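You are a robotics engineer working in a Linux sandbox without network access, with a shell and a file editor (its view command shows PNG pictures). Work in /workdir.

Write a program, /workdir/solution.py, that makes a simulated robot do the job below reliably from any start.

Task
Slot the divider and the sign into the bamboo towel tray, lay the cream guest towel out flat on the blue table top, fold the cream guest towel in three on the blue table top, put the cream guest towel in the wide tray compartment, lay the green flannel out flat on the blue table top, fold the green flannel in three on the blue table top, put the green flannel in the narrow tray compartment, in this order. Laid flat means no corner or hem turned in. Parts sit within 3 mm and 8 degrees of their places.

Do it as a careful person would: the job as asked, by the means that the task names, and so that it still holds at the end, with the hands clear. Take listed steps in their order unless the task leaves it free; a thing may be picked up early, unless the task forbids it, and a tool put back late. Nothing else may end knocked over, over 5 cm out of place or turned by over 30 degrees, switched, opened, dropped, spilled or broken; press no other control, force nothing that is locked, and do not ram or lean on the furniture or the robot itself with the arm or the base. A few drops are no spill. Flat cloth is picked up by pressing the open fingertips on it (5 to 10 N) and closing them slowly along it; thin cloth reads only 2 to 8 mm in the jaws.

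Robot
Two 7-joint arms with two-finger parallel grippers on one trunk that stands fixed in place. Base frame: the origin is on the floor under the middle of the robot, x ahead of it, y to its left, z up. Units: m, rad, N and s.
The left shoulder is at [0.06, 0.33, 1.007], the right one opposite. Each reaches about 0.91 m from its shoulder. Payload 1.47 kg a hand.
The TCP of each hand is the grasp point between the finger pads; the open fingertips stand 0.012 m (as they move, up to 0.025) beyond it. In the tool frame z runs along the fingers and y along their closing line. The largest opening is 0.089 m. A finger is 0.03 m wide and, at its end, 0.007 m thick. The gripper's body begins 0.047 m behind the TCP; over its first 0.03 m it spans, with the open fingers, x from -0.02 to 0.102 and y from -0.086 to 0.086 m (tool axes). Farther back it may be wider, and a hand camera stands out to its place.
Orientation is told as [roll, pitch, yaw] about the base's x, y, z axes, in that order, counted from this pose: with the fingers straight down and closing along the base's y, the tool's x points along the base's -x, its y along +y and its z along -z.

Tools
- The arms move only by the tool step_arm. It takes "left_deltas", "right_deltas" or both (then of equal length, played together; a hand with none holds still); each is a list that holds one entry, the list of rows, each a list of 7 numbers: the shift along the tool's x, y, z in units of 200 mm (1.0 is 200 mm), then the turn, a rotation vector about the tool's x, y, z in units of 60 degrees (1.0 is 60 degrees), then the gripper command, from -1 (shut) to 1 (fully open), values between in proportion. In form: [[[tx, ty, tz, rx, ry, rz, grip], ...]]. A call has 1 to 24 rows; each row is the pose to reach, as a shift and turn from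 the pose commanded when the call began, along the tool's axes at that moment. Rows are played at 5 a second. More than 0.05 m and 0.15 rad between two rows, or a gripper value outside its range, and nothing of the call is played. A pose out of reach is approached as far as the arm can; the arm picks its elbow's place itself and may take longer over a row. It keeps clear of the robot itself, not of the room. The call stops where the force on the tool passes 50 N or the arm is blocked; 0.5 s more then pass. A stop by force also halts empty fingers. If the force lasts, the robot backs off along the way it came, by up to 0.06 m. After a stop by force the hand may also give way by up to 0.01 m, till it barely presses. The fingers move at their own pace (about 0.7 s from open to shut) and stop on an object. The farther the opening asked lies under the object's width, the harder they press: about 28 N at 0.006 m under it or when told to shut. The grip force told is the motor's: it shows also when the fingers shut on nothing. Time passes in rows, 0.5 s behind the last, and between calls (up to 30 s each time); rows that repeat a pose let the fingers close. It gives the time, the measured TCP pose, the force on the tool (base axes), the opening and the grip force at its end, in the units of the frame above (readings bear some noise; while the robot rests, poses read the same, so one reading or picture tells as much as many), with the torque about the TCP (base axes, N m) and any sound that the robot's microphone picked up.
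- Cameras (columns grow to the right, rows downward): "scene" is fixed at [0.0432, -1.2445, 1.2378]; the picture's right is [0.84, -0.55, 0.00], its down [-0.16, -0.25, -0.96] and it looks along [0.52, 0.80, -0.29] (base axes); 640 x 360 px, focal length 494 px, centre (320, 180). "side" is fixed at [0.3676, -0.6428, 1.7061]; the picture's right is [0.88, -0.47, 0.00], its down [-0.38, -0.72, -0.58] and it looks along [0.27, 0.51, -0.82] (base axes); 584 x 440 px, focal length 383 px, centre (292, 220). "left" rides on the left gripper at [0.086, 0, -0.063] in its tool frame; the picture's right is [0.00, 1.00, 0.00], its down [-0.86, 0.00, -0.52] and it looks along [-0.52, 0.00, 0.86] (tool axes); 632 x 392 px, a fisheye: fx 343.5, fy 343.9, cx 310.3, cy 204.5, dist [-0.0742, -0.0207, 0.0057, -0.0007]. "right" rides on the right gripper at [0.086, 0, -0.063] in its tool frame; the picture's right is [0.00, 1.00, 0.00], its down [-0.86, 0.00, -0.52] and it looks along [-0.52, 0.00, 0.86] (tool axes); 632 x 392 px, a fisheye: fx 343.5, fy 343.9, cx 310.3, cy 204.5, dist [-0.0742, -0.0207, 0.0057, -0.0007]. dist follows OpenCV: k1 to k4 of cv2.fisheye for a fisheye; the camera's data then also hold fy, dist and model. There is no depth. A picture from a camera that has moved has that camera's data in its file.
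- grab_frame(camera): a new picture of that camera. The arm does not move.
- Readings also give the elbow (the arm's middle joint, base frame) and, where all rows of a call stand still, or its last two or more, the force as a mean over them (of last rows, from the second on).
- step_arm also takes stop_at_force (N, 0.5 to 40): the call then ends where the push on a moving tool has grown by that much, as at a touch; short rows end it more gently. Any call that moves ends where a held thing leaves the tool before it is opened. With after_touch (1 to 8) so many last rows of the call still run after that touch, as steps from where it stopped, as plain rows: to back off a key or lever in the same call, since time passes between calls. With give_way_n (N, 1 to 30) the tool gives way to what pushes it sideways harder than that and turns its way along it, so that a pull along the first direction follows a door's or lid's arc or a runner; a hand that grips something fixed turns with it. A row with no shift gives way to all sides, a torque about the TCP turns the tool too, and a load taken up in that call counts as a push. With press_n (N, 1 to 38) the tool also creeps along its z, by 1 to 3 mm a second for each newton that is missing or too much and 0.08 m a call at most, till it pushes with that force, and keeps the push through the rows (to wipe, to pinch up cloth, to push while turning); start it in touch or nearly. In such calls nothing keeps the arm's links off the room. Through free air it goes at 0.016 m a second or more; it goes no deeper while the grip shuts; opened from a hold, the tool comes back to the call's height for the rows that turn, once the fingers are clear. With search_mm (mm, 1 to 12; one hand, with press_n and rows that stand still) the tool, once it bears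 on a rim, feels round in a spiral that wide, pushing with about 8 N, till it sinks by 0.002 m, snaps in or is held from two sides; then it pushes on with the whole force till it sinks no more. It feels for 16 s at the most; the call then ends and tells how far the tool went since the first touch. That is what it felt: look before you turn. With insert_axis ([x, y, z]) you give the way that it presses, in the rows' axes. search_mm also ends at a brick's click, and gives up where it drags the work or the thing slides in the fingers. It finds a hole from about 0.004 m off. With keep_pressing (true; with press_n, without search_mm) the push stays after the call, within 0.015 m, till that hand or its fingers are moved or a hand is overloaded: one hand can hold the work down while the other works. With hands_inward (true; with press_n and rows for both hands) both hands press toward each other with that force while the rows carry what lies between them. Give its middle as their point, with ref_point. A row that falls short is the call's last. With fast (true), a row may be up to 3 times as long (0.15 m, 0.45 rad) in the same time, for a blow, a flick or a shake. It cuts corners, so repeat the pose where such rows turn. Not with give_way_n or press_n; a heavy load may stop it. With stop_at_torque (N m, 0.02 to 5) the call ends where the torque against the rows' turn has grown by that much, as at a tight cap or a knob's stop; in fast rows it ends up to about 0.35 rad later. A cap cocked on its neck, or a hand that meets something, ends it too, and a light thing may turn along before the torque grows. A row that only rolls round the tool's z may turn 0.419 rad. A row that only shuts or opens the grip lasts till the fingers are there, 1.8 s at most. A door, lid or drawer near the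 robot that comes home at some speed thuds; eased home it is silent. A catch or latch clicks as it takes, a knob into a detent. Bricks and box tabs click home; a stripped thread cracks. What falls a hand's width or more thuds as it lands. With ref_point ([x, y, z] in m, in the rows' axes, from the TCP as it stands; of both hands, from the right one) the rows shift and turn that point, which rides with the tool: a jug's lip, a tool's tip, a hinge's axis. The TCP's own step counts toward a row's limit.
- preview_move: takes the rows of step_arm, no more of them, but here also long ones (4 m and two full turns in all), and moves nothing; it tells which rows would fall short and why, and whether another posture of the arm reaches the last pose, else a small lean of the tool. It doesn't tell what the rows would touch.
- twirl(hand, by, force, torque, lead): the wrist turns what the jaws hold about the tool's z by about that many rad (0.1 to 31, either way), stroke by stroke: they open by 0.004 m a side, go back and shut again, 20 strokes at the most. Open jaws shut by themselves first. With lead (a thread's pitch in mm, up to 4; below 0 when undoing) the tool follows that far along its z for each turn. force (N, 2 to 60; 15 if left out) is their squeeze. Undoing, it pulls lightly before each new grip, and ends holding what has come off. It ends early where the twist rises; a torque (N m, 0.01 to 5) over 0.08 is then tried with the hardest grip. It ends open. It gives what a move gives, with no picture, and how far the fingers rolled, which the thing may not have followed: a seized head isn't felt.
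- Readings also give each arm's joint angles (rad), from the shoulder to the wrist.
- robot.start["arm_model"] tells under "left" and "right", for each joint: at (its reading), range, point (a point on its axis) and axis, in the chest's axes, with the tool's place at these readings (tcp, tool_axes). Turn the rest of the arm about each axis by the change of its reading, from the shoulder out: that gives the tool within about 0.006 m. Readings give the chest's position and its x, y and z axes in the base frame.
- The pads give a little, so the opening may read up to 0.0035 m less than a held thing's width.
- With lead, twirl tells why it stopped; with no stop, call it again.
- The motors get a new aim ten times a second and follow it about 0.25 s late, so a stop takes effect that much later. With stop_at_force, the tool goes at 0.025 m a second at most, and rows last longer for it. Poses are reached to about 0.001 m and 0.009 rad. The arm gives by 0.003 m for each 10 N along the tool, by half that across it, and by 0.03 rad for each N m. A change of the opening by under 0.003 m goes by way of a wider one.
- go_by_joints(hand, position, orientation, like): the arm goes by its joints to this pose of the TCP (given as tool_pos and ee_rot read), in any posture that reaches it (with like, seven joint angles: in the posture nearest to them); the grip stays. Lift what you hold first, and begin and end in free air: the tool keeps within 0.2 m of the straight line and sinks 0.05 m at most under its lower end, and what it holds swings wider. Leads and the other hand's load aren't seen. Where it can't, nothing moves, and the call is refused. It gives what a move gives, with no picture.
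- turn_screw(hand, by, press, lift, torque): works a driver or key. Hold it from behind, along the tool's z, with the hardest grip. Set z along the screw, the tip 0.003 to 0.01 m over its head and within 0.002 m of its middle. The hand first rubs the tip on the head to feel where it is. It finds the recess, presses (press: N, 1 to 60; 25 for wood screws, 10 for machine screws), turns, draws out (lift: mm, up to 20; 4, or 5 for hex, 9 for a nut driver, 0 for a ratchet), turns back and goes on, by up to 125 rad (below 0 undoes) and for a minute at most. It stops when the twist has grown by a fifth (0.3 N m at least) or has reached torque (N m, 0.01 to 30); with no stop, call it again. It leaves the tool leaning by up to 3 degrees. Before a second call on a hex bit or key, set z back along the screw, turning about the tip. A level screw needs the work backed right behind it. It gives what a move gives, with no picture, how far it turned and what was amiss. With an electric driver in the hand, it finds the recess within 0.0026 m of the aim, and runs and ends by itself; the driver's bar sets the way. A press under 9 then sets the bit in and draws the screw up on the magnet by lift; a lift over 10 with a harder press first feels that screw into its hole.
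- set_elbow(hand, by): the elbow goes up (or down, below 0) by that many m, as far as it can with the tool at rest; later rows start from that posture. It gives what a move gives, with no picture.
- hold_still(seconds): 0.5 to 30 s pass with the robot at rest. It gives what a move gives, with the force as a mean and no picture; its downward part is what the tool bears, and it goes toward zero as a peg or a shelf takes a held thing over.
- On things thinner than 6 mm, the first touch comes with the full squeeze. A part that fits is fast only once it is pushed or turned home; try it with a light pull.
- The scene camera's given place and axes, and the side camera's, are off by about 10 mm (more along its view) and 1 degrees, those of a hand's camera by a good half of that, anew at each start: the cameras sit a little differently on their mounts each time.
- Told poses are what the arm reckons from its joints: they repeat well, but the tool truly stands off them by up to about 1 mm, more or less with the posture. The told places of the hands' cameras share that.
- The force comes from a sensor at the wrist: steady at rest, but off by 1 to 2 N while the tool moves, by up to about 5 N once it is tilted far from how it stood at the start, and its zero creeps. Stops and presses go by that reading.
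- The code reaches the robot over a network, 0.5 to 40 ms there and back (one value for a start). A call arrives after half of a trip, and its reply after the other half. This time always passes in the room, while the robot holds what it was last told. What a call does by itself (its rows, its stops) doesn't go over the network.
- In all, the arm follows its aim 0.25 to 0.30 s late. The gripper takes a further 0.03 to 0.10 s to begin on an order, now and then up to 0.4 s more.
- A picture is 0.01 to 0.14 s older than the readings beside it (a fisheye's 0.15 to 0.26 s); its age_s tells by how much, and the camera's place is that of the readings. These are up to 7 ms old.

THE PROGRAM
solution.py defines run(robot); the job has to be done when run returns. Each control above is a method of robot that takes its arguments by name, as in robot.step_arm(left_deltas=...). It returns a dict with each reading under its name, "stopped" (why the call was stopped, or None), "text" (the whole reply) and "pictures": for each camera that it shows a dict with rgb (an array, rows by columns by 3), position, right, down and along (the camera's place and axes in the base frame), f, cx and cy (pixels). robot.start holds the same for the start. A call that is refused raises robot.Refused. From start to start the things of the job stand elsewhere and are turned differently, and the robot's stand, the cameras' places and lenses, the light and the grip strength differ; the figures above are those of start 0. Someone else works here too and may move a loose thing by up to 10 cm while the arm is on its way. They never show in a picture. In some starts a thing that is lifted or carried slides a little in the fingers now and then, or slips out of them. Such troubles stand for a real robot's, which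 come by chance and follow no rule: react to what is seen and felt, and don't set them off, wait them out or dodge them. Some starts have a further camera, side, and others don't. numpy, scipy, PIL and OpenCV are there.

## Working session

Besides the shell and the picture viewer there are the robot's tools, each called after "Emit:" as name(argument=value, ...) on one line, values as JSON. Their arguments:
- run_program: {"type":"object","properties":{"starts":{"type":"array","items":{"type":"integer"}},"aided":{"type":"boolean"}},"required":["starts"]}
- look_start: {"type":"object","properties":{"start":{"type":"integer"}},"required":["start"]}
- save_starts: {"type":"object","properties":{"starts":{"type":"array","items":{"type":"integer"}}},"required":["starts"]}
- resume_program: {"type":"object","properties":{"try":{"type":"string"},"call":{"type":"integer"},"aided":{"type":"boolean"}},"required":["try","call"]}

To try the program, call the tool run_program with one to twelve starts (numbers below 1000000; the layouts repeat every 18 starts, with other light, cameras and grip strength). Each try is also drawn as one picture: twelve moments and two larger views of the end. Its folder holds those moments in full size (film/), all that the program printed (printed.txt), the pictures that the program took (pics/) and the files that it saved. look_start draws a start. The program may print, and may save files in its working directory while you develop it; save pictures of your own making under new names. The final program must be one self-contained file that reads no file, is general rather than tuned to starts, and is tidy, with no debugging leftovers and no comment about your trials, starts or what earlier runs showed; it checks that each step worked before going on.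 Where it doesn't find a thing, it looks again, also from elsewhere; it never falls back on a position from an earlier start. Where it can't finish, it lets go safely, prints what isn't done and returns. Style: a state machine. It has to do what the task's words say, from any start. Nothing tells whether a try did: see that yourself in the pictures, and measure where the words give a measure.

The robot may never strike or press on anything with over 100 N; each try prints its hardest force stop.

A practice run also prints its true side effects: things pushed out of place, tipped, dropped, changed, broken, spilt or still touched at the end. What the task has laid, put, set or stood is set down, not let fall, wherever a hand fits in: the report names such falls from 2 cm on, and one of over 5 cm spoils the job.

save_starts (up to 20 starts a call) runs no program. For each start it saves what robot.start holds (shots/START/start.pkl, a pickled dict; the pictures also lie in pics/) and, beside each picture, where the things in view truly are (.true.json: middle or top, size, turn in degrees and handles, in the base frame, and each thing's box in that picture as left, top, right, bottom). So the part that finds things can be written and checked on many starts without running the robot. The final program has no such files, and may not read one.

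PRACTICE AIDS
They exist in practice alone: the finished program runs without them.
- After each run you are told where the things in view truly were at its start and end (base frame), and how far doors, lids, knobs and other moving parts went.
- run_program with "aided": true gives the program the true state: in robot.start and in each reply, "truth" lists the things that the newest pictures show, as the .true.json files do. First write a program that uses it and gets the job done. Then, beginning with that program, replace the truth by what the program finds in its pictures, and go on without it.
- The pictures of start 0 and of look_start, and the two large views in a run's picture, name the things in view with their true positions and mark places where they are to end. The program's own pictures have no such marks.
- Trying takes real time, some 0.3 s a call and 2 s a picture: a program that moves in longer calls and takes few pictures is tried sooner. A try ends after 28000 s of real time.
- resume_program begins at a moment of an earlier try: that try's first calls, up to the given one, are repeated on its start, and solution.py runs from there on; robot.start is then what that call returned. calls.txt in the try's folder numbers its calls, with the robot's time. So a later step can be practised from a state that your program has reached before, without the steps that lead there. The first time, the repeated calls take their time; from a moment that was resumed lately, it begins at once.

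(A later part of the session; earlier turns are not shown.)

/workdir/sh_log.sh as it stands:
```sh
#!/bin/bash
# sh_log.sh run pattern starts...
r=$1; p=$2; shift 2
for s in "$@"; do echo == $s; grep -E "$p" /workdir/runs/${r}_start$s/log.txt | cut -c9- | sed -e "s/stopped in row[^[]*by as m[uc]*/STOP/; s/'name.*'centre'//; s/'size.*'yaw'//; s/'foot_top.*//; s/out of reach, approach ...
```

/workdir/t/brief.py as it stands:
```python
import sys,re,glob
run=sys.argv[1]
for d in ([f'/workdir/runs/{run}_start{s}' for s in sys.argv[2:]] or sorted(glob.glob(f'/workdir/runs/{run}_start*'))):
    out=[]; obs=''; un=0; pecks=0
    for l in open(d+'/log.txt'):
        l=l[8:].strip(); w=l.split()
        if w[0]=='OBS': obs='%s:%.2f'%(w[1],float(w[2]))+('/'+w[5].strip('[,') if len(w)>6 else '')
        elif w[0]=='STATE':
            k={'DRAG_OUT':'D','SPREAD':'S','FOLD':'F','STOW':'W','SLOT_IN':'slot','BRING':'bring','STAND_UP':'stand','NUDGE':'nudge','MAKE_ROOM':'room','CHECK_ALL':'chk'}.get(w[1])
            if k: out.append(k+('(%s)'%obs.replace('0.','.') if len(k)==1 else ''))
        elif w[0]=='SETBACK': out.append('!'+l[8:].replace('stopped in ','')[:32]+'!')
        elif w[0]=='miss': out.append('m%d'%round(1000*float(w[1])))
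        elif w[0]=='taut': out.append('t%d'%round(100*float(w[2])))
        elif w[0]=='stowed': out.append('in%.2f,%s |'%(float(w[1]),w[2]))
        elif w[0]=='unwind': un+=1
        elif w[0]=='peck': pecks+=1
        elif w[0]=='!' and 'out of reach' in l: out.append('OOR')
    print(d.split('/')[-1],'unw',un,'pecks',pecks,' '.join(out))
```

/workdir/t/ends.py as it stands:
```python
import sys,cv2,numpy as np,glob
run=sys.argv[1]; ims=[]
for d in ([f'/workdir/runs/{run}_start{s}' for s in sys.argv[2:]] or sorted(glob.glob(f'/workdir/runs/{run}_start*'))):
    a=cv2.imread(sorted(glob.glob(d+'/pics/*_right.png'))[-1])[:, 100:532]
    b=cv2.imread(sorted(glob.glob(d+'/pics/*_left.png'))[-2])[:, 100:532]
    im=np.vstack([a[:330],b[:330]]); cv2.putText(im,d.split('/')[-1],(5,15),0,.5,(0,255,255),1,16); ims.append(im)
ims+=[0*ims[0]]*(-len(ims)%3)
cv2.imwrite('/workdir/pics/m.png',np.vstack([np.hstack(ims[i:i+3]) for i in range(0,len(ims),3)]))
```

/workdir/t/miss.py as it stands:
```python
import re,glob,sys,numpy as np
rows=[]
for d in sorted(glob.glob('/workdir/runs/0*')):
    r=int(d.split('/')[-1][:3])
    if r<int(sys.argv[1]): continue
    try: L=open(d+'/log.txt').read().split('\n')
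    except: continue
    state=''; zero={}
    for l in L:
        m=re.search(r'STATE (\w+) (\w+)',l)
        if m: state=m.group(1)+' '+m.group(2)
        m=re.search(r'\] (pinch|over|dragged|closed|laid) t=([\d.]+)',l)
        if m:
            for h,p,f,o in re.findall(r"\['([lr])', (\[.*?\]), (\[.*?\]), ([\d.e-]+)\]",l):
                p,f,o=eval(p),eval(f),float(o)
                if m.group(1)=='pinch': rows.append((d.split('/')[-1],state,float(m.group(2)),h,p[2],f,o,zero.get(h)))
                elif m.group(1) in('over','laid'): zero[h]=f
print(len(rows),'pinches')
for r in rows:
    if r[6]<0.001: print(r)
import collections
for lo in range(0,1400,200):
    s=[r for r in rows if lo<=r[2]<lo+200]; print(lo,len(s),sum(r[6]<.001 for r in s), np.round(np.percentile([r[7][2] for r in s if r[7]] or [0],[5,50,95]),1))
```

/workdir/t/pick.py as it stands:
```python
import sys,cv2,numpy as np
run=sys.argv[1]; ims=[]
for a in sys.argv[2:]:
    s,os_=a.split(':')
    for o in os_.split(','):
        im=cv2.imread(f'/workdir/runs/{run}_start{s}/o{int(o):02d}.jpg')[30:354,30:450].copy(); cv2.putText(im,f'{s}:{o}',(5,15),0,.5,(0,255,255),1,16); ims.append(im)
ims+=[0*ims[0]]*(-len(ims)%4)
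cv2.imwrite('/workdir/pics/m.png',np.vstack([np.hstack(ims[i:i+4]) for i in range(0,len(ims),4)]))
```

Emit:
run_program(starts=[100,101,102,103,104,105,106,107,108,109,110,111])

```text
start 100: the program ran to its end; ended at 814 s after 505 calls; force stops 0; side effects: none; picture: runs/019_start100/film.png
truly, at the start (base frame, m): dark divider middle [0.767, 0.015, 0.762], turned 172.0 degrees; towel sign middle [0.66, 0.18, 0.78], turned -103.0 degrees; cream guest towel middle [0.745, 0.445, 0.764], its own corners [[0.743, 0.52, 0.743], [0.678, 0.44, 0.743], [0.71, 0.304, 0.743], [0.736, 0.524, 0.795]], 22% lying open; blue table top top [0.72, 0.0, 0.74], turned -90.0 degrees; wide tray compartment top [0.615, -0.308, 0.746], turned -90.0 degrees; green flannel middle [0.53, 0.342, 0.763], its own corners [[0.571, 0.337, 0.746], [0.542, 0.247, 0.746], [0.487, 0.251, 0.746], [0.605, 0.404, 0.754]], 28% lying open; narrow tray compartment top [0.615, -0.469, 0.746], turned -90.0 degrees; bamboo towel tray middle [0.629, -0.375, 0.76], turned -90.0 degrees
truly, at the end (base frame, m): dark divider middle [0.61, -0.402, 0.768], turned -90.0 degrees; towel sign middle [0.79, -0.321, 0.786], turned -90.0 degrees; cream guest towel middle [0.607, -0.302, 0.756], its own corners [[0.476, -0.368, 0.763], [0.746, -0.361, 0.775], [0.742, -0.244, 0.757], [0.473, -0.249, 0.758]], 34% lying open; blue table top top [0.72, 0.0, 0.74], turned -90.0 degrees; wide tray compartment top [0.61, -0.308, 0.746], turned -90.0 degrees; green flannel middle [0.612, -0.473, 0.755], its own corners [[0.748, -0.519, 0.767], [0.744, -0.445, 0.758], [0.478, -0.445, 0.757], [0.482, -0.505, 0.771]], 36% lying open; narrow tray compartment top [0.61, -0.469, 0.746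], turned -90.0 degrees; bamboo towel tray middle [0.624, -0.376, 0.76], turned -90.0 degrees
SPREAD: a pinch missed the green flannel

start 101: the program ran to its end; ended at 677 s after 422 calls; force stops 0; side effects: none; picture: runs/019_start101/film.png
truly, at the start (base frame, m): dark divider middle [0.552, -0.02, 0.762], turned 20.0 degrees; towel sign middle [0.574, 0.202, 0.78], turned -59.0 degrees; cream guest towel middle [0.615, 0.402, 0.763], its own corners [[0.618, 0.483, 0.743], [0.547, 0.405, 0.743], [0.56, 0.265, 0.743], [0.617, 0.485, 0.78]], 23% lying open; blue table top top [0.62, 0.0, 0.74], turned -90.0 degrees; wide tray compartment top [0.515, -0.308, 0.746], turned -90.0 degrees; green flannel middle [0.407, 0.434, 0.763], its own corners [[0.451, 0.443, 0.746], [0.446, 0.347, 0.746], [0.384, 0.33, 0.746], [0.453, 0.518, 0.752]], 30% lying open; narrow tray compartment top [0.515, -0.469, 0.746], turned -90.0 degrees; bamboo towel tray middle [0.529, -0.375, 0.76], turned -90.0 degrees; towel tray leaflet middle [0.829, 0.05, 0.873], turned -98.0 degrees
truly, at the end (base frame, m): dark divider middle [0.511, -0.401, 0.768], turned -90.0 degrees; towel sign middle [0.693, -0.32, 0.786], turned -90.0 degrees; cream guest towel middle [0.517, -0.306, 0.757], its own corners [[0.651, -0.252, 0.758], [0.38, -0.249, 0.767], [0.38, -0.377, 0.759], [0.656, -0.38, 0.759]], 34% lying open; blue table top top [0.62, 0.0, 0.74], turned -90.0 degrees; wide tray compartment top [0.512, -0.307, 0.746], turned -90.0 degrees; green flannel middle [0.516, -0.466, 0.755], its own corners [[0.385, -0.507, 0.759], [0.652, -0.492, 0.756], [0.654, -0.433, 0.767], [0.386, -0.439, 0.77]], 35% lying open; narrow tray compartment top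 [0.511, -0.468, 0.746], turned -90.0 degrees; bamboo towel tray middle [0.526, -0.375, 0.76], turned -90.0 degrees; towel tray leaflet middle [0.829, 0.05, 0.873], turned -98.0 degrees
SLOT_IN: stopped in row 7 (right hand): the held thing left the tool; the commanded pose is now the measured one
SPREAD: stopped in row 3 (right hand): the held thing left the tool; the commanded pose is now the measured one

start 102: the program ran to its end; ended at 635 s after 395 calls; force stops 0; side effects: none; picture: runs/019_start102/film.png
truly, at the start (base frame, m): dark divider middle [0.613, -0.244, 0.762], turned -145.0 degrees; towel sign middle [0.69, 0.005, 0.78], turned -105.0 degrees; cream guest towel middle [0.665, 0.202, 0.763], its own corners [[0.668, 0.283, 0.743], [0.597, 0.205, 0.743], [0.61, 0.065, 0.743], [0.667, 0.285, 0.78]], 23% lying open; blue table top top [0.67, -0.2, 0.74], turned -90.0 degrees; wide tray compartment top [0.565, -0.508, 0.746], turned -90.0 degrees; green flannel middle [0.487, 0.152, 0.763], its own corners [[0.524, 0.133, 0.745], [0.467, 0.056, 0.748], [0.415, 0.081, 0.747], [0.577, 0.188, 0.757]], 28% lying open; narrow tray compartment top [0.565, -0.669, 0.746], turned -90.0 degrees; bamboo towel tray middle [0.579, -0.575, 0.76], turned -90.0 degrees
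truly, at the end (base frame, m): dark divider middle [0.561, -0.601, 0.768], turned 90.0 degrees; towel sign middle [0.743, -0.52, 0.786], turned -91.0 degrees; cream guest towel middle [0.554, -0.503, 0.758], its own corners [[0.416, -0.557, 0.762], [0.679, -0.57, 0.769], [0.694, -0.466, 0.771], [0.427, -0.447, 0.755]], 33% lying open; blue table top top [0.67, -0.2, 0.74], turned -90.0 degrees; wide tray compartment top [0.562, -0.507, 0.746], turned -90.0 degrees; green flannel middle [0.568, -0.67, 0.758], its own corners [[0.437, -0.714, 0.759], [0.693, -0.715, 0.765], [0.7, -0.649, 0.766], [0.44, -0.645, 0.755]], 34% lying open; narrow tray compartment top [0.561, -0.668, 0.746], turned -90.0 degrees; bamboo towel tray middle [0.576, -0.575, 0.76], turned -90.0 degrees; towel tray leaflet middle [0.901, -0.291, 0.873], turned -93.0 degrees
SPREAD: a pinch missed the cream guest towel
SPREAD: a pinch missed the cream guest towel
SPREAD: a pinch missed the cream guest towel

start 103: the program ran to its end; ended at 840 s after 521 calls; force stops 0; side effects: none; picture: runs/019_start103/film.png
truly, at the start (base frame, m): dark divider middle [0.659, -0.044, 0.762], turned -152.0 degrees; towel sign middle [0.699, 0.207, 0.78], turned -65.0 degrees; cream guest towel middle [0.734, 0.464, 0.762], its own corners [[0.739, 0.556, 0.75], [0.667, 0.474, 0.743], [0.679, 0.326, 0.743], [0.739, 0.546, 0.79]], 24% lying open; blue table top top [0.72, 0.0, 0.74], turned -90.0 degrees; wide tray compartment top [0.615, -0.308, 0.746], turned -90.0 degrees; green flannel middle [0.511, 0.313, 0.762], its own corners [[0.547, 0.307, 0.743], [0.51, 0.22, 0.746], [0.457, 0.223, 0.747], [0.586, 0.388, 0.745]], 26% lying open; narrow tray compartment top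 [0.615, -0.469, 0.746], turned -90.0 degrees; bamboo towel tray middle [0.629, -0.375, 0.76], turned -90.0 degrees
truly, at the end (base frame, m): dark divider middle [0.612, -0.401, 0.768], turned 90.0 degrees; towel sign middle [0.793, -0.319, 0.786], turned -90.0 degrees; cream guest towel middle [0.611, -0.307, 0.758], its own corners [[0.75, -0.39, 0.75], [0.479, -0.369, 0.773], [0.476, -0.245, 0.755], [0.744, -0.276, 0.764]], 33% lying open; blue table top top [0.72, 0.0, 0.74], turned -90.0 degrees; wide tray compartment top [0.612, -0.307, 0.746], turned -90.0 degrees; green flannel middle [0.62, -0.468, 0.755], its own corners [[0.756, -0.51, 0.771], [0.753, -0.438, 0.757], [0.486, -0.438, 0.753], [0.489, -0.508, 0.768]], 36% lying open; narrow tray compartment top [0.612, -0.468, 0.746], turned -90.0 degrees; bamboo towel tray middle [0.626, -0.375, 0.76], turned -90.0 degrees; towel tray leaflet middle [0.916, 0.05, 0.873], turned -83.0 degrees

start 104: the program ran to its end; ended at 490 s after 321 calls; force stops 0; side effects: none; picture: runs/019_start104/film.png
truly, at the start (base frame, m): dark divider middle [0.668, -0.01, 0.762], turned 169.0 degrees; towel sign middle [0.749, 0.261, 0.78], turned -119.0 degrees; cream guest towel middle [0.714, 0.402, 0.763], its own corners [[0.718, 0.483, 0.743], [0.647, 0.405, 0.743], [0.66, 0.265, 0.743], [0.717, 0.485, 0.78]], 23% lying open; blue table top top [0.72, 0.0, 0.74], turned -90.0 degrees; wide tray compartment top [0.615, -0.308, 0.746], turned -90.0 degrees; green flannel middle [0.462, 0.371, 0.761], its own corners [[0.509, 0.357, 0.744], [0.466, 0.275, 0.743], [0.39, 0.292, 0.747], [0.539, 0.424, 0.749]], 30% lying open; narrow tray compartment top [0.615, -0.469, 0.746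], turned -90.0 degrees
truly, at the end (base frame, m): dark divider middle [0.613, -0.401, 0.768], turned 90.0 degrees; towel sign middle [0.794, -0.32, 0.786], turned -89.0 degrees; cream guest towel middle [0.61, -0.309, 0.755], its own corners [[0.75, -0.378, 0.773], [0.473, -0.367, 0.765], [0.476, -0.244, 0.757], [0.746, -0.254, 0.757]], 35% lying open; blue table top top [0.72, 0.0, 0.74], turned -90.0 degrees; wide tray compartment top [0.614, -0.307, 0.746], turned -90.0 degrees; green flannel middle [0.616, -0.47, 0.757], its own corners [[0.746, -0.503, 0.754], [0.487, -0.493, 0.754], [0.488, -0.43, 0.763], [0.744, -0.433, 0.756]], 34% lying open; narrow tray compartment top [0.613, -0.468, 0.746], turned -90.0 degrees; bamboo towel tray middle [0.628, -0.375, 0.76], turned -90.0 degrees; towel tray leaflet middle [0.907, 0.025, 0.873], turned -90.0 degrees

start 105: the program ran to its end; ended at 519 s after 341 calls; force stops 0; side effects: none; picture: runs/019_start105/film.png
truly, at the start (base frame, m): dark divider middle [0.62, -0.193, 0.762], turned -160.0 degrees; towel sign middle [0.519, -0.09, 0.78], turned -92.0 degrees; cream guest towel middle [0.576, 0.246, 0.764], its own corners [[0.579, 0.322, 0.743], [0.507, 0.244, 0.743], [0.537, 0.104, 0.743], [0.569, 0.327, 0.794]], 23% lying open; blue table top top [0.57, -0.2, 0.74], turned -90.0 degrees; wide tray compartment top [0.465, -0.508, 0.746], turned -90.0 degrees; green flannel middle [0.383, 0.206, 0.763], its own corners [[0.425, 0.2, 0.745], [0.397, 0.111, 0.745], [0.331, 0.116, 0.747], [0.454, 0.271, 0.751]], 29% lying open; narrow tray compartment top [0.465, -0.669, 0.746], turned -90.0 degrees
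truly, at the end (base frame, m): dark divider middle [0.463, -0.601, 0.768], turned 90.0 degrees; towel sign middle [0.644, -0.521, 0.786], turned -90.0 degrees; cream guest towel middle [0.466, -0.514, 0.759], its own corners [[0.598, -0.568, 0.759], [0.328, -0.559, 0.755], [0.333, -0.443, 0.754], [0.588, -0.446, 0.75]], 33% lying open; blue table top top [0.57, -0.2, 0.74], turned -90.0 degrees; wide tray compartment top [0.463, -0.508, 0.746], turned -90.0 degrees; green flannel middle [0.464, -0.669, 0.756], its own corners [[0.597, -0.635, 0.753], [0.603, -0.696, 0.761], [0.34, -0.719, 0.768], [0.332, -0.639, 0.756]], 35% lying open; narrow tray compartment top [0.463, -0.669, 0.746], turned -90.0 degrees; bamboo towel tray middle [0.477, -0.575, 0.76], turned -90.0 degrees; towel tray leaflet middle [0.803, -0.211, 0.873], turned -93.0 degrees
SLOT_IN: stopped in row 13 (right hand): the held thing left the tool; the commanded pose is now the measured one

start 106: the program ran to its end; ended at 710 s after 452 calls; force stops 0; side effects: none; picture: runs/019_start106/film.png
truly, at the start (base frame, m): dark divider middle [0.664, -0.011, 0.762], turned -142.0 degrees; towel sign middle [0.772, 0.196, 0.78], turned -107.0 degrees; cream guest towel middle [0.763, 0.469, 0.764], its own corners [[0.742, 0.541, 0.743], [0.699, 0.447, 0.743], [0.765, 0.322, 0.743], [0.739, 0.546, 0.79]], 22% lying open; blue table top top [0.72, 0.0, 0.74], turned -90.0 degrees; wide tray compartment top [0.615, -0.308, 0.746], turned -90.0 degrees; green flannel middle [0.541, 0.327, 0.762], its own corners [[0.578, 0.311, 0.743], [0.52, 0.237, 0.745], [0.473, 0.253, 0.747], [0.632, 0.377, 0.751]], 28% lying open; narrow tray compartment top [0.615, -0.469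, 0.746], turned -90.0 degrees; bamboo towel tray middle [0.629, -0.375, 0.76], turned -90.0 degrees
truly, at the end (base frame, m): dark divider middle [0.611, -0.4, 0.768], turned 90.0 degrees; towel sign middle [0.792, -0.32, 0.786], turned -90.0 degrees; cream guest towel middle [0.609, -0.298, 0.756], its own corners [[0.471, -0.244, 0.757], [0.745, -0.242, 0.758], [0.756, -0.364, 0.767], [0.48, -0.364, 0.772]], 34% lying open; blue table top top [0.72, 0.0, 0.74], turned -90.0 degrees; wide tray compartment top [0.611, -0.307, 0.746], turned -90.0 degrees; green flannel middle [0.615, -0.463, 0.755], its own corners [[0.489, -0.515, 0.765], [0.479, -0.437, 0.757], [0.746, -0.424, 0.757], [0.755, -0.494, 0.763]], 35% lying open; narrow tray compartment top [0.611, -0.468, 0.746], turned -90.0 degrees; bamboo towel tray middle [0.625, -0.374, 0.76], turned -90.0 degrees; towel tray leaflet middle [0.944, -0.033, 0.873], turned -86.0 degrees
SLOT_IN: stopped in row 24 (right hand): the held thing left the tool; the commanded pose is now the measured one
SPREAD: a pinch missed the cream guest towel

start 107: the program ran to its end; ended at 598 s after 374 calls; force stops 0; side effects: none; picture: runs/019_start107/film.png
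truly, at the start (base frame, m): dark divider middle [0.564, -0.117, 0.762], turned -125.0 degrees; towel sign middle [0.683, 0.053, 0.78], turned -113.0 degrees; cream guest towel middle [0.61, 0.264, 0.765], its own corners [[0.633, 0.344, 0.743], [0.548, 0.28, 0.743], [0.529, 0.151, 0.743], [0.623, 0.342, 0.798]], 23% lying open; blue table top top [0.62, -0.2, 0.74], turned -90.0 degrees; wide tray compartment top [0.515, -0.508, 0.746], turned -90.0 degrees; green flannel middle [0.369, 0.168, 0.76], its own corners [[0.412, 0.156, 0.743], [0.384, 0.068, 0.744], [0.301, 0.086, 0.748], [0.445, 0.223, 0.749]], 30% lying open; narrow tray compartment top [0.515, -0.669, 0.746], turned -90.0 degrees
truly, at the end (base frame, m): dark divider middle [0.509, -0.601, 0.768], turned -90.0 degrees; towel sign middle [0.69, -0.519, 0.786], turned -90.0 degrees; cream guest towel middle [0.498, -0.509, 0.755], its own corners [[0.362, -0.573, 0.754], [0.638, -0.558, 0.757], [0.638, -0.434, 0.766], [0.361, -0.455, 0.769]], 34% lying open; blue table top top [0.62, -0.2, 0.74], turned -90.0 degrees; wide tray compartment top [0.509, -0.507, 0.746], turned -90.0 degrees; green flannel middle [0.518, -0.67, 0.755], its own corners [[0.392, -0.712, 0.757], [0.654, -0.697, 0.754], [0.646, -0.627, 0.765], [0.38, -0.645, 0.765]], 35% lying open; narrow tray compartment top [0.509, -0.668, 0.746], turned -90.0 degrees; bamboo towel tray middle [0.523, -0.575, 0.76], turned -90.0 degrees; towel tray leaflet middle [0.851, -0.173, 0.873], turned -90.0 degrees

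start 108: the program ran to its end; ended at 492 s after 301 calls; force stops 0; side effects: none; picture: runs/019_start108/film.png
truly, at the start (base frame, m): dark divider middle [0.717, -0.055, 0.762], turned 65.0 degrees; towel sign middle [0.7, 0.081, 0.78], turned -89.0 degrees; cream guest towel middle [0.789, 0.413, 0.764], its own corners [[0.762, 0.489, 0.743], [0.729, 0.391, 0.743], [0.803, 0.268, 0.743], [0.764, 0.491, 0.793]], 22% lying open; blue table top top [0.77, -0.05, 0.74], turned -90.0 degrees; wide tray compartment top [0.665, -0.358, 0.746], turned -90.0 degrees; green flannel middle [0.569, 0.388, 0.763], its own corners [[0.605, 0.372, 0.743], [0.556, 0.286, 0.749], [0.491, 0.319, 0.748], [0.657, 0.437, 0.755]], 30% lying open; narrow tray compartment top [0.665, -0.519, 0.746], turned -90.0 degrees; bamboo towel tray middle [0.679, -0.425, 0.76], turned -90.0 degrees
truly, at the end (base frame, m): dark divider middle [0.661, -0.451, 0.768], turned 90.0 degrees; towel sign middle [0.841, -0.371, 0.786], turned -90.0 degrees; cream guest towel middle [0.659, -0.361, 0.755], its own corners [[0.804, -0.439, 0.755], [0.527, -0.423, 0.765], [0.526, -0.296, 0.754], [0.791, -0.308, 0.757]], 35% lying open; blue table top top [0.77, -0.05, 0.74], turned -90.0 degrees; wide tray compartment top [0.661, -0.358, 0.746], turned -90.0 degrees; green flannel middle [0.663, -0.518, 0.756], its own corners [[0.535, -0.56, 0.759], [0.533, -0.492, 0.768], [0.798, -0.479, 0.77], [0.797, -0.55, 0.756]], 34% lying open; narrow tray compartment top [0.66, -0.519, 0.746], turned -90.0 degrees; bamboo towel tray middle [0.674, -0.425, 0.76], turned -90.0 degrees; towel tray leaflet middle [1.002, -0.066, 0.873], turned -92.0 degrees

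start 109: the program ran to its end; ended at 564 s after 355 calls; force stops 0; side effects: none; picture: runs/019_start109/film.png
truly, at the start (base frame, m): dark divider middle [0.572, -0.202, 0.762], turned -54.0 degrees; towel sign middle [0.768, -0.022, 0.78], turned -113.0 degrees; cream guest towel middle [0.664, 0.152, 0.763], its own corners [[0.668, 0.233, 0.743], [0.597, 0.155, 0.743], [0.61, 0.015, 0.743], [0.667, 0.235, 0.78]], 23% lying open; blue table top top [0.67, -0.25, 0.74], turned -90.0 degrees; wide tray compartment top [0.565, -0.558, 0.746], turned -90.0 degrees; green flannel middle [0.447, 0.072, 0.761], its own corners [[0.494, 0.057, 0.744], [0.455, -0.027, 0.743], [0.385, -0.011, 0.747], [0.519, 0.12, 0.745]], 30% lying open; narrow tray compartment top [0.565, -0.719, 0.746], turned -90.0 degrees; bamboo towel tray middle [0.579, -0.625, 0.76], turned -90.0 degrees
truly, at the end (base frame, m): dark divider middle [0.56, -0.649, 0.768], turned -90.0 degrees; towel sign middle [0.741, -0.57, 0.786], turned -90.0 degrees; cream guest towel middle [0.561, -0.558, 0.756], its own corners [[0.428, -0.615, 0.771], [0.7, -0.612, 0.756], [0.703, -0.484, 0.764], [0.428, -0.494, 0.767]], 34% lying open; blue table top top [0.67, -0.25, 0.74], turned -90.0 degrees; wide tray compartment top [0.561, -0.556, 0.746], turned -90.0 degrees; green flannel middle [0.564, -0.726, 0.76], its own corners [[0.691, -0.771, 0.768], [0.696, -0.705, 0.767], [0.438, -0.68, 0.763], [0.44, -0.749, 0.756]], 32% lying open; narrow tray compartment top [0.56, -0.717, 0.746], turned -90.0 degrees; bamboo towel tray middle [0.574, -0.624, 0.76], turned -90.0 degrees; towel tray leaflet middle [0.909, -0.25, 0.873], turned -90.0 degrees

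start 110: the program ran to its end; ended at 1409 s after 849 calls; force stops 0; side effects: none; picture: runs/019_start110/film.png
truly, at the start (base frame, m): dark divider middle [0.622, -0.264, 0.762], turned -95.0 degrees; towel sign middle [0.704, -0.109, 0.78], turned -114.0 degrees; cream guest towel middle [0.738, 0.156, 0.765], its own corners [[0.75, 0.234, 0.744], [0.672, 0.166, 0.743], [0.679, 0.034, 0.743], [0.744, 0.229, 0.791]], 22% lying open; blue table top top [0.72, -0.3, 0.74], turned -90.0 degrees; wide tray compartment top [0.615, -0.608, 0.746], turned -90.0 degrees; green flannel middle [0.527, 0.107, 0.761], its own corners [[0.569, 0.084, 0.743], [0.513, 0.008, 0.748], [0.443, 0.038, 0.747], [0.613, 0.141, 0.748]], 30% lying open; narrow tray compartment top [0.615, -0.769, 0.746], turned -90.0 degrees
truly, at the end (base frame, m): dark divider middle [0.611, -0.701, 0.768], turned -90.0 degrees; towel sign middle [0.792, -0.621, 0.786], turned -90.0 degrees; cream guest towel middle [0.609, -0.606, 0.756], its own corners [[0.724, -0.671, 0.761], [0.468, -0.64, 0.754], [0.48, -0.544, 0.764], [0.754, -0.542, 0.755]], 33% lying open; blue table top top [0.72, -0.3, 0.74], turned -90.0 degrees; wide tray compartment top [0.611, -0.607, 0.746], turned -90.0 degrees; green flannel middle [0.612, -0.761, 0.755], its own corners [[0.485, -0.799, 0.765], [0.481, -0.731, 0.756], [0.747, -0.738, 0.754], [0.749, -0.793, 0.754]], 36% lying open; narrow tray compartment top [0.611, -0.768, 0.746], turned -90.0 degrees; bamboo towel tray middle [0.625, -0.675, 0.76], turned -90.0 degrees
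DRAG_OUT: a pinch missed the green flannel
STOW: stopped in row 3 (right hand): the held thing left the tool; the commanded pose is now the measured one

start 111: the program ran to its end; ended at 535 s after 344 calls; force stops 0; side effects: none; picture: runs/019_start111/film.png
truly, at the start (base frame, m): dark divider middle [0.661, 0.114, 0.762], turned -123.0 degrees; towel sign middle [0.711, 0.328, 0.78], turned -129.0 degrees; cream guest towel middle [0.676, 0.612, 0.765], its own corners [[0.664, 0.687, 0.743], [0.606, 0.601, 0.743], [0.663, 0.467, 0.743], [0.655, 0.691, 0.793]], 23% lying open; blue table top top [0.67, 0.15, 0.74], turned -90.0 degrees; wide tray compartment top [0.565, -0.158, 0.746], turned -90.0 degrees; green flannel middle [0.455, 0.505, 0.762], its own corners [[0.492, 0.482, 0.744], [0.429, 0.413, 0.745], [0.365, 0.444, 0.746], [0.548, 0.532, 0.755]], 30% lying open; narrow tray compartment top [0.565, -0.319, 0.746], turned -90.0 degrees; bamboo towel tray middle [0.579, -0.225, 0.76], turned -90.0 degrees
truly, at the end (base frame, m): dark divider middle [0.561, -0.251, 0.768], turned 90.0 degrees; towel sign middle [0.742, -0.17, 0.786], turned -89.0 degrees; cream guest towel middle [0.56, -0.159, 0.757], its own corners [[0.701, -0.232, 0.759], [0.431, -0.22, 0.769], [0.426, -0.11, 0.751], [0.693, -0.104, 0.756]], 33% lying open; blue table top top [0.67, 0.15, 0.74], turned -90.0 degrees; wide tray compartment top [0.561, -0.157, 0.746], turned -90.0 degrees; green flannel middle [0.566, -0.313, 0.756], its own corners [[0.438, -0.356, 0.763], [0.44, -0.285, 0.755], [0.7, -0.294, 0.752], [0.702, -0.347, 0.754]], 35% lying open; narrow tray compartment top [0.561, -0.318, 0.746], turned -90.0 degrees; bamboo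 towel tray middle [0.575, -0.225, 0.76], turned -90.0 degrees; towel tray leaflet middle [0.914, 0.095, 0.873], turned -90.0 degrees
```

```bash
cd /workdir
python3 t/brief.py 019 && python3 t/ends.py 019
```

```text
019_start100 unw 11 pecks 1 bring slot bring slot room room D(3:.22) S(4:.43) t44 S(5:.44) t23 S(6:.84) t25 S(7:.91) t40 F(8:.99) F(9:.67) W(10:.34) m10 in1.06,0.0 | D(12:.26) S(13:.30) t25 S(14:.32) t20 S(15:.27) t23 D(16:.48) S(17:.41) t25 S(18:.59) t20 S(19:.60) !a pinch missed the green flannel! D(20:.60) S(21:.50) t26 S(22:.80) t24 F(23:1.00) F(24:.71) W(25:.35) m-4 in1.09,0.0 | chk in1.05,0.0 | in1.09,0.0 |
019_start101 unw 12 pecks 1 slot !row 7 (right hand): the held thi! slot slot room room D(3:.22) S(4:.40) t39 S(5:.78) !row 3 (right hand): the held thi! S(6:.22) t32 D(7:.51) S(8:.42) t25 S(9:.67) t24 S(10:.83) t39 F(11:.98) F(12:.67) W(13:.32) m17 m2 in1.07,0.0 | D(15:.24) S(16:.56) t28 S(17:.88) t23 F(18:.99) F(19:.67) W(20:.33) m10 in1.06,0.0 | chk in1.08,0.0 | in1.06,0.0 |
019_start102 unw 14 pecks 2 slot slot room room D(3:.22) S(4:.41) t31 S(5:.44) !a pinch missed the cream guest t! S(6:.44) !a pinch missed the cream guest t! D(7:.44) S(8:.35) !a pinch missed the cream guest t! S(9:.35) t23 S(10:.92) t37 F(11:.98) F(12:.67) W(13:.35) m-3 in1.03,0.0 | D(15:.31) S(16:.51) t26 S(17:.72) t24 F(18:1.01) F(19:.67) W(20:.32) m16 m13 m0 in1.10,0.0 | chk in1.04,0.0 | in1.09,0.0 |
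019_start103 unw 10 pecks 2 slot bring slot room room D(3:.23) S(4:.46) t39 S(5:.94) t38 S(6:.98) t38 S(7:.98) t38 S(8:.98) t38 S(9:.98) t38 S(10:.98) t38 S(11:.98) t38 S(12:.98) t38 S(13:.98) t38 S(14:.98) t38 F(15:1.00) F(16:.68) W(17:.33) m-3 in1.04,0.0 | D(19:.25) S(20:.37) t26 S(21:.52) t24 S(22:.52) t21 D(23:.46) S(24:.45) t26 S(25:.58) t23 F(26:1.00) F(27:.67) W(28:.33) m0 in1.07,0.0 | chk in1.03,0.0 | in1.05,0.0 |
019_start104 unw 8 pecks 1 slot bring slot room room D(3:.22) S(4:.49) t39 S(5:.86) t38 F(6:.99) F(7:.68) W(8:.33) m-6 in1.09,0.0 | D(10:.30) S(11:.50) t21 S(12:.57) t22 F(13:1.00) F(14:.66) W(15:.32) m-23 m-1 in1.04,0.0 | chk in1.07,0.0 | in1.02,0.0 |
019_start105 unw 12 pecks 2 slot slot !row 13 (right hand): the held th! slot room room D(3:.22) S(4:.43) t38 S(5:.86) t38 F(6:.98) F(7:.67) W(8:.33) m-27 m-6 in1.03,0.0 | D(10:.30) S(11:.58) t28 S(12:.71) t24 F(13:1.00) F(14:.67) W(15:.33) m13 m6 in1.06,0.0 | chk in1.03,0.0 | in1.06,0.0 |
019_start106 unw 10 pecks 1 slot !row 24 (right hand): the held th! slot bring slot room room D(3:.21) S(4:.37) t47 S(5:.45) t33 S(6:.40) t37 D(7:.43) S(8:.35) !a pinch missed the cream guest t! S(9:.34) t35 S(10:.69) t38 S(11:.96) t37 S(12:.99) t39 F(13:.99) F(14:.68) W(15:.34) m8 in1.08,0.0 | D(17:.32) S(18:.41) t25 S(19:.82) t24 F(20:1.01) F(21:.69) W(22:.34) m11 in1.10,0.0 | chk in1.07,0.0 | in1.08,0.0 |
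019_start107 unw 11 pecks 1 slot slot room room D(3:.22) S(4:.35) t35 S(5:.54) t36 S(6:.81) t39 F(7:.99) F(8:.68) W(9:.34) m8 in1.05,0.0 | D(11:.24) S(12:.45) t25 S(13:.49) t20 S(14:.50) t24 D(15:.50) S(16:.47) t24 F(17:.99) F(18:.67) W(19:.33) m14 m5 in1.02,0.0 | chk in1.06,0.0 | in1.02,0.0 |
019_start108 unw 6 pecks 5 slot slot room room D(3:.20) S(4:.45) t38 S(5:.68) t38 F(6:.99) F(7:.68) W(8:.33) m-6 in1.07,0.0 | D(10:.32) S(11:.65) t26 S(12:.83) t23 F(13:1.01) F(14:.66) W(15:.33) m5 in1.03,0.0 | chk in1.06,0.0 | in1.04,0.0 |
019_start109 unw 10 pecks 5 slot slot room room D(3:.22) S(4:.33) t46 S(5:.58) t35 S(6:.44) t35 S(7:.89) t40 F(8:1.00) F(9:.68) W(10:.32) m7 in1.06,0.0 | D(12:.29) S(13:.51) t26 S(14:.68) t23 F(15:1.00) F(16:.66) W(17:.32) m-13 m-8 in0.99,0.0 | chk in1.05,0.0002 | in0.98,0.0 |
019_start110 unw 14 pecks 2 slot slot room room D(3:.22) S(4:.37) t46 S(5:.46) t36 S(6:.83) t39 F(7:1.00) F(8:.66) W(9:.32) m0 in1.06,0.0002 | D(11:.32) !a pinch missed the green flannel! D(12:.34) S(13:.36) t27 S(14:.81) t24 F(15:1.01) F(16:.69) W(17:.36) m-16 m11 in1.05,0.0 | chk in1.04,0.0005 | in1.02,0.0 | D(19:.31) S(20:.20) t25 S(21:.40) t23 S(22:.41) t19 S(23:.63) t28 S(24:.71) t26 S(25:.96) t40 F(26:1.00) F(27:.69) W(28:.33) m-10 in1.07,0.0003 | chk in1.05,0.0005 | in1.04,0.0 | D(30:.33) S(31:.18) t21 S(32:.29) t29 S(33:.67) t43 D(34:.59) S(35:.38) t42 S(36:.67) t40 F(37:1.00) F(38:.69) W(39:.34) m-19 m5 in1.06,0.0003 | chk in1.06,0.0006 | in1.03,0.0 | D(41:.33) S(42:.21) t32 S(43:.65) t25 S(44:.97) t40 F(45:.99) F(46:.68) W(47:.33) !row 3 (right hand): the held thi! W(48:.32) m-22 m-2 in1.04,0.0001 | chk in1.03,0.0004 | in1.04,0.0 |
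019_start111 unw 7 pecks 2 slot bring slot room room D(3:.22) S(4:.42) t40 S(5:.75) t39 S(6:.75) t38 F(7:.99) F(8:.67) F(9:.68) W(10:.34) m-4 in1.05,0.0 | D(12:.27) S(13:.59) t30 S(14:.73) t25 F(15:1.00) F(16:.67) W(17:.33) m9 in1.03,0.0 | chk in1.03,0.0 | in1.03,0.0 |
```

View /workdir/pics/m.png

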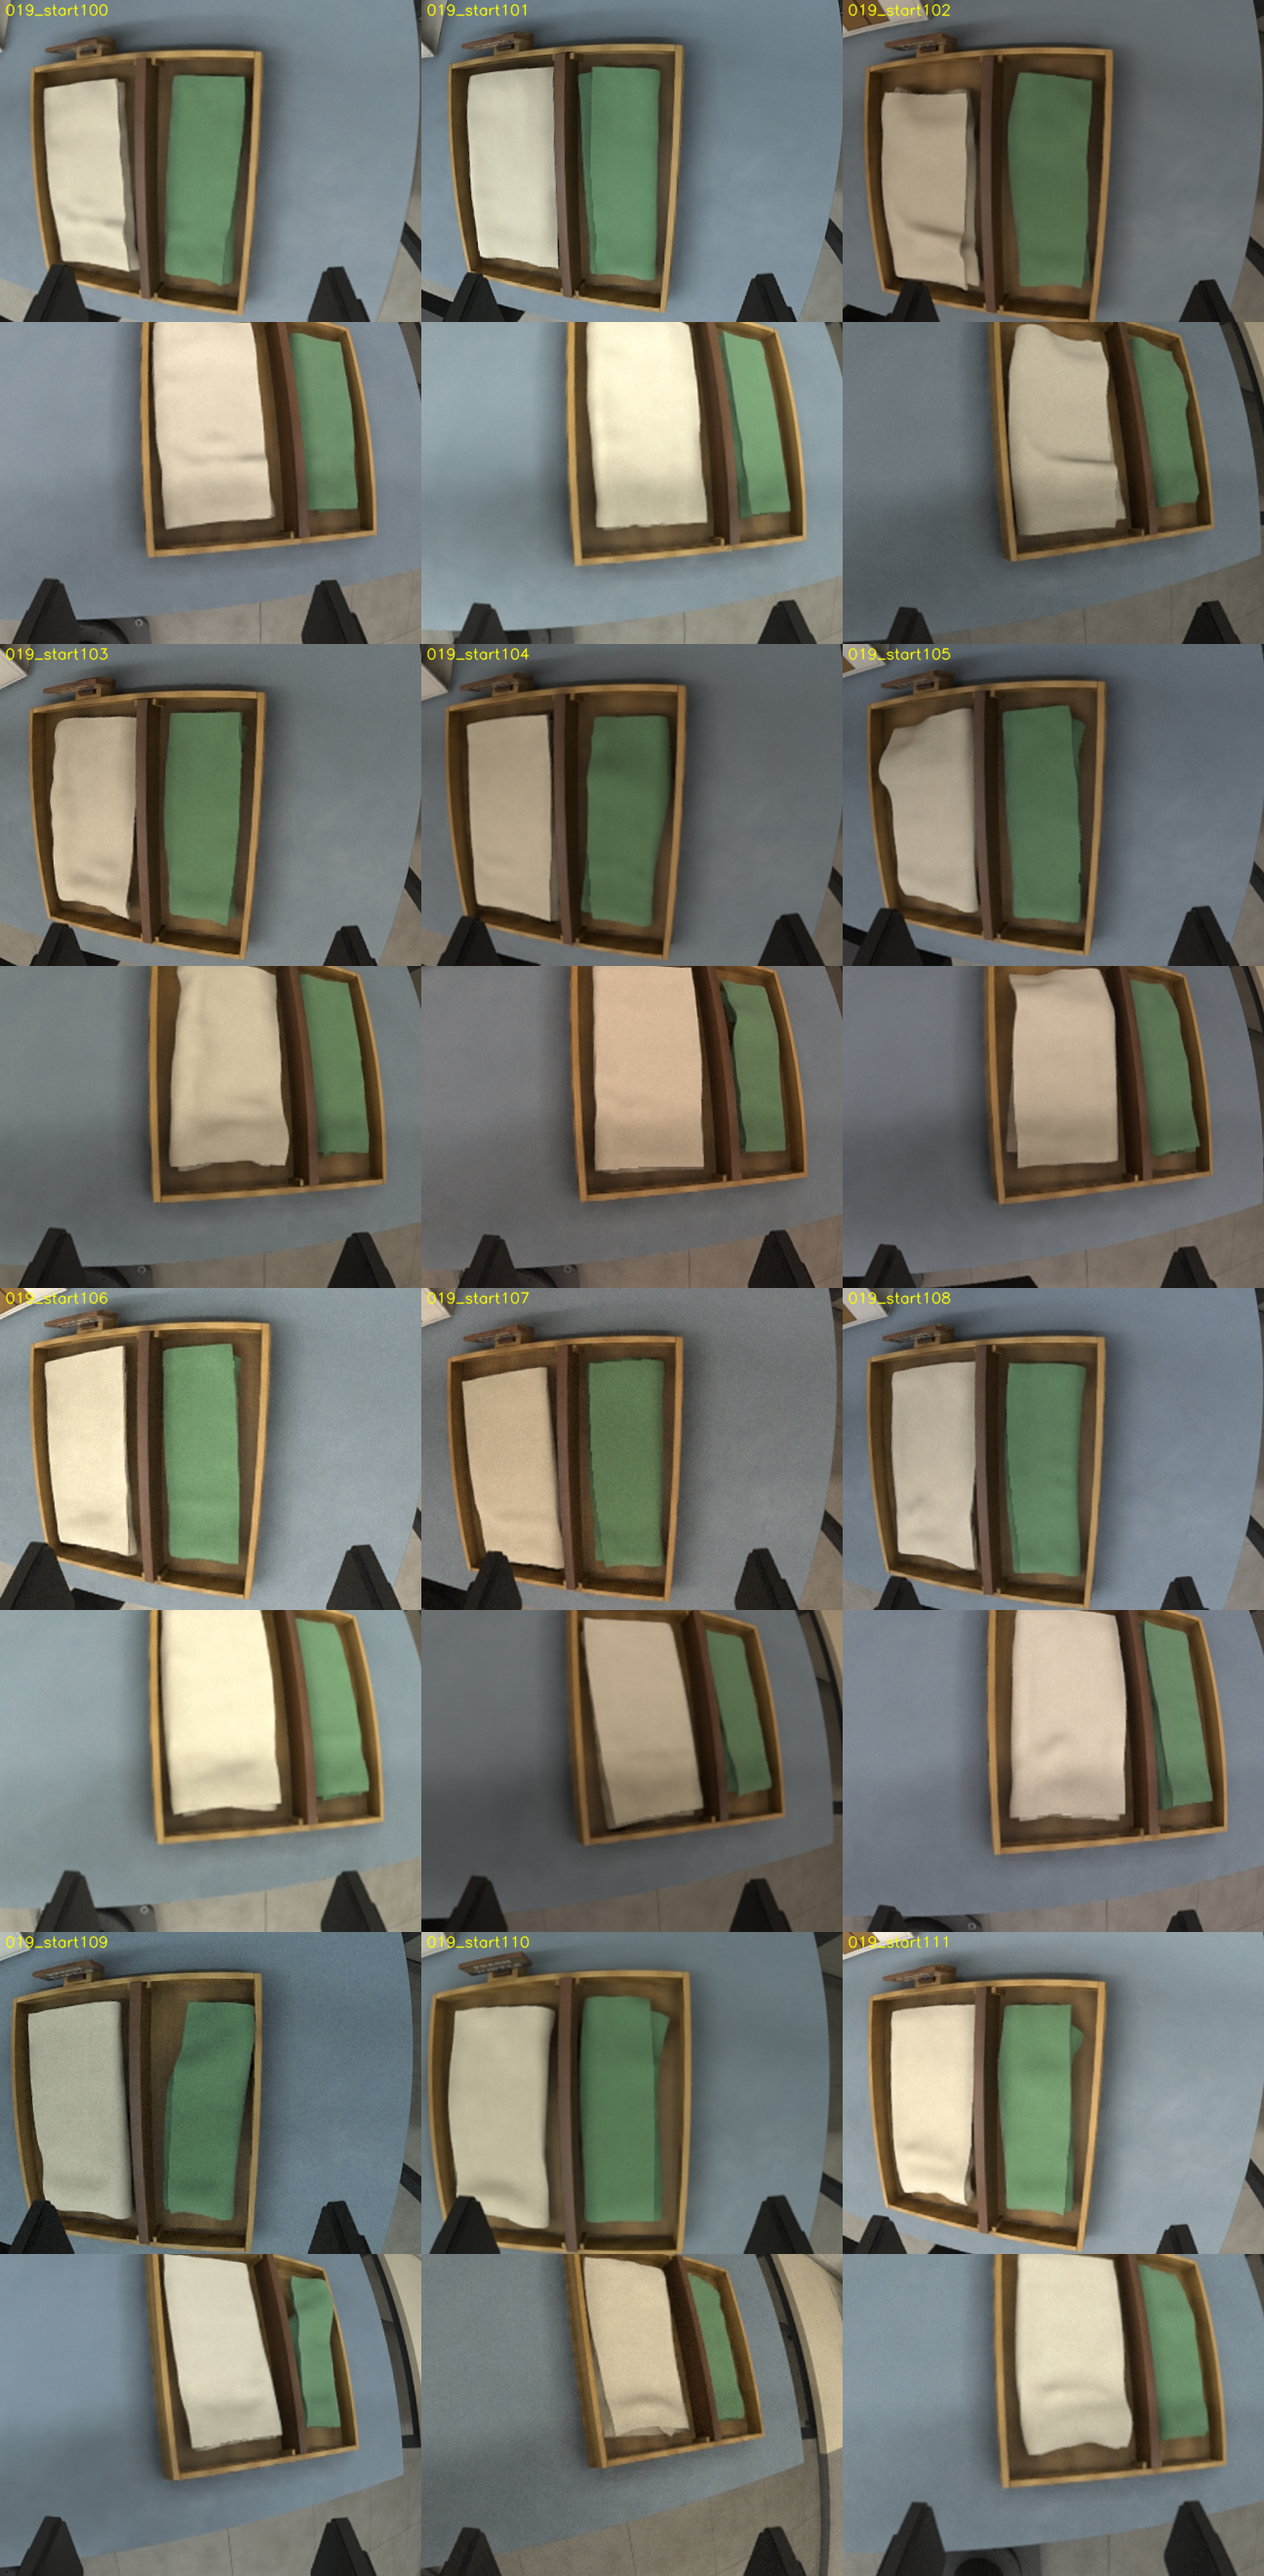

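```bash
cd /workdir && python3 t/miss.py 19 | head -8; W=200 ./sh_log.sh 019 "rect" 103 | head -14; W=200 ./sh_log.sh 019 "rect|\] over|\] pinch" 111 | sed -n 6,18p; python3 t/pick.py 019 103:6,7,10,14,15 100:19 102:5,6,8 106:8 110:11 111:8,9
```

```text
389 pinches
('019_start100', 'SPREAD green', 649.7, 'r', 0.7681, [0.0, -0.8, 4.2], 0.0, [0.8, 2.2, 2.8])
('019_start102', 'SPREAD cream', 234.6, 'l', 0.7721, [1.5, -1.8, 5.5], 0.0, [1.4, -1.1, 2.4])
('019_start102', 'SPREAD cream', 256.0, 'l', 0.772, [1.6, -1.7, 6.2], 0.0, [1.4, -1.1, 2.4])
('019_start102', 'SPREAD cream', 306.5, 'l', 0.7711, [-0.5, -1.8, 6.6], 0.0, [1.4, -1.1, 2.4])
('019_start106', 'SPREAD cream', 352.6, 'r', 0.7716, [1.4, -0.1, 6.6], 0.0, [-0.1, 0.6, 0.8])
('019_start110', 'DRAG_OUT green', 372.2, 'l', 0.7714, [0.5, -0.5, 6.1], 0.0, [-0.6, 0.6, 0.0])
0 26 0 [0. 0. 0.]
== 103
rect [0.0154, 0.2142] [0.2533, 0.2524] -0.4632 [0.0081, 0.0249, 0.0035, 0.0253] 0.2271
rect [0.0561, 0.2247] [0.4189, 0.4123] 0.0139 [0.0098, 0.0195, 0.0195, 0.0353] 0.4606
rect [0.2588, 0.2864] [0.4025, 0.4053] -0.0381 [0.0015, 0.0032, 0.0325, 0.0128] 0.9352
rect [0.2744, 0.2803] [0.4115, 0.4174] -0.0159 [0.0003, 0.0005, 0.0141, 0.0085] 0.9835
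rect [0.2738, 0.2792] [0.4117, 0.4165] -0.0164 [0.0003, 0.0005, 0.0171, 0.0072] 0.9784
rect [0.2753, 0.2799] [0.408, 0.4177] -0.0278 [0.0015, 0.0004, 0.0317, 0.0079] 0.9752
rect [0.2755, 0.2787] [0.4109, 0.4163] -0.0182 [0.0003, 0.0004, 0.0223, 0.0081] 0.9792
rect [0.2741, 0.2805] [0.4084, 0.417] -0.0203 [0.0014, 0.0012, 0.0159, 0.0078] 0.9788
rect [0.2746, 0.2813] [0.4085, 0.4159] -0.0208 [0.0001, 0.0005, 0.0199, 0.008] 0.979
rect [0.276, 0.2793] [0.412, 0.4167] -0.0214 [0.0012, 0.0006, 0.0234, 0.0076] 0.9823
rect [0.2748, 0.2795] [0.4105, 0.4177] -0.0235 [0.0009, 0.0006, 0.0192, 0.0075] 0.981
rect [0.2765, 0.2783] [0.4114, 0.4182] -0.0278 [0.0007, 0.0008, 0.0223, 0.007] 0.9836
rect [0.2778, 0.2784] [0.417, 0.4187] 0.0027 [0.003, 0.0009, 0.0052, 0.0065] 0.9966
pinch t=216.9  ['l', [0.5489, 0.425, 0.7708], [-1.5, 0.4, 6.8], 0.0084] ['r', [0.4848, 0.0776, 0.769], [-1.7, 1.1, 7.0], 0.0077] 
rect [0.179, 0.2555] [0.3867, 0.4268] -0.1756 [0.0028, 0.0143, 0.0094, 0.0163] 0.7453
pinch t=245.9  ['l', [0.4112, 0.3637, 0.7722], [-2.0, -0.3, 7.5], 0.0105] ['r', [0.3968, 0.0015, 0.768], [-2.0, -0.1, 6.5], 0.008] 
rect [0.1743, 0.2511] [0.4077, 0.4209] -0.1676 [0.0012, 0.0085, 0.0147, 0.0093] 0.7459
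pinch t=274.0  ['l', [0.5332, 0.3445, 0.7686], [1.6, 0.0, 6.9], 0.0059] ['r', [0.4857, -0.0236, 0.7683], [1.9, 0.6, 6.7], 0.0077] 
rect [0.2715, 0.2803] [0.4135, 0.4186] 0.0326 [0.001, 0.0008, 0.0072, 0.0078] 0.9855
pinch t=299.3  ['r', [0.6159, 0.0232, 0.7708], [-0.4, -1.4, 7.5], 0.0059] ['l', [0.3873, 0.0155, 0.7689], [0.5, -1.0, 5.5], 0.0063] 
over t=303.6  ['l', [0.381, 0.2054, 0.7809], [0.0, 0.3, 0.8], 0.0059] ['r', [0.6101, 0.2109, 0.781], [0.5, 0.8, 1.5], 0.0059] 
rect [0.2868, 0.2783] [0.2798, 0.2784] -0.0134 [0.0077, 0.0012, 0.0061, 0.0028] 0.6747
rect [0.2861, 0.2727] [0.2858, 0.2843] -0.0236 [0.0066, 0.0022, 0.0057, 0.0026] 0.6807
pinch t=331.1  ['l', [0.6163, 0.2182, 0.7684], [-0.7, 2.1, 6.8], 0.008] ['r', [0.386, 0.2249, 0.7681], [0.3, 2.2, 6.8], 0.0073] 
over t=334.4  ['l', [0.6102, 0.0158, 0.7863], [-0.6, 0.4, 2.1], 0.0046] ['r', [0.3805, 0.0222, 0.7852], [-0.3, -0.3, 0.8], 0.0063] 
rect [0.2826, 0.2908] [0.1408, 0.1344] -0.0268 [0.0043, 0.0079, 0.0039, 0.0034] 0.3362
```

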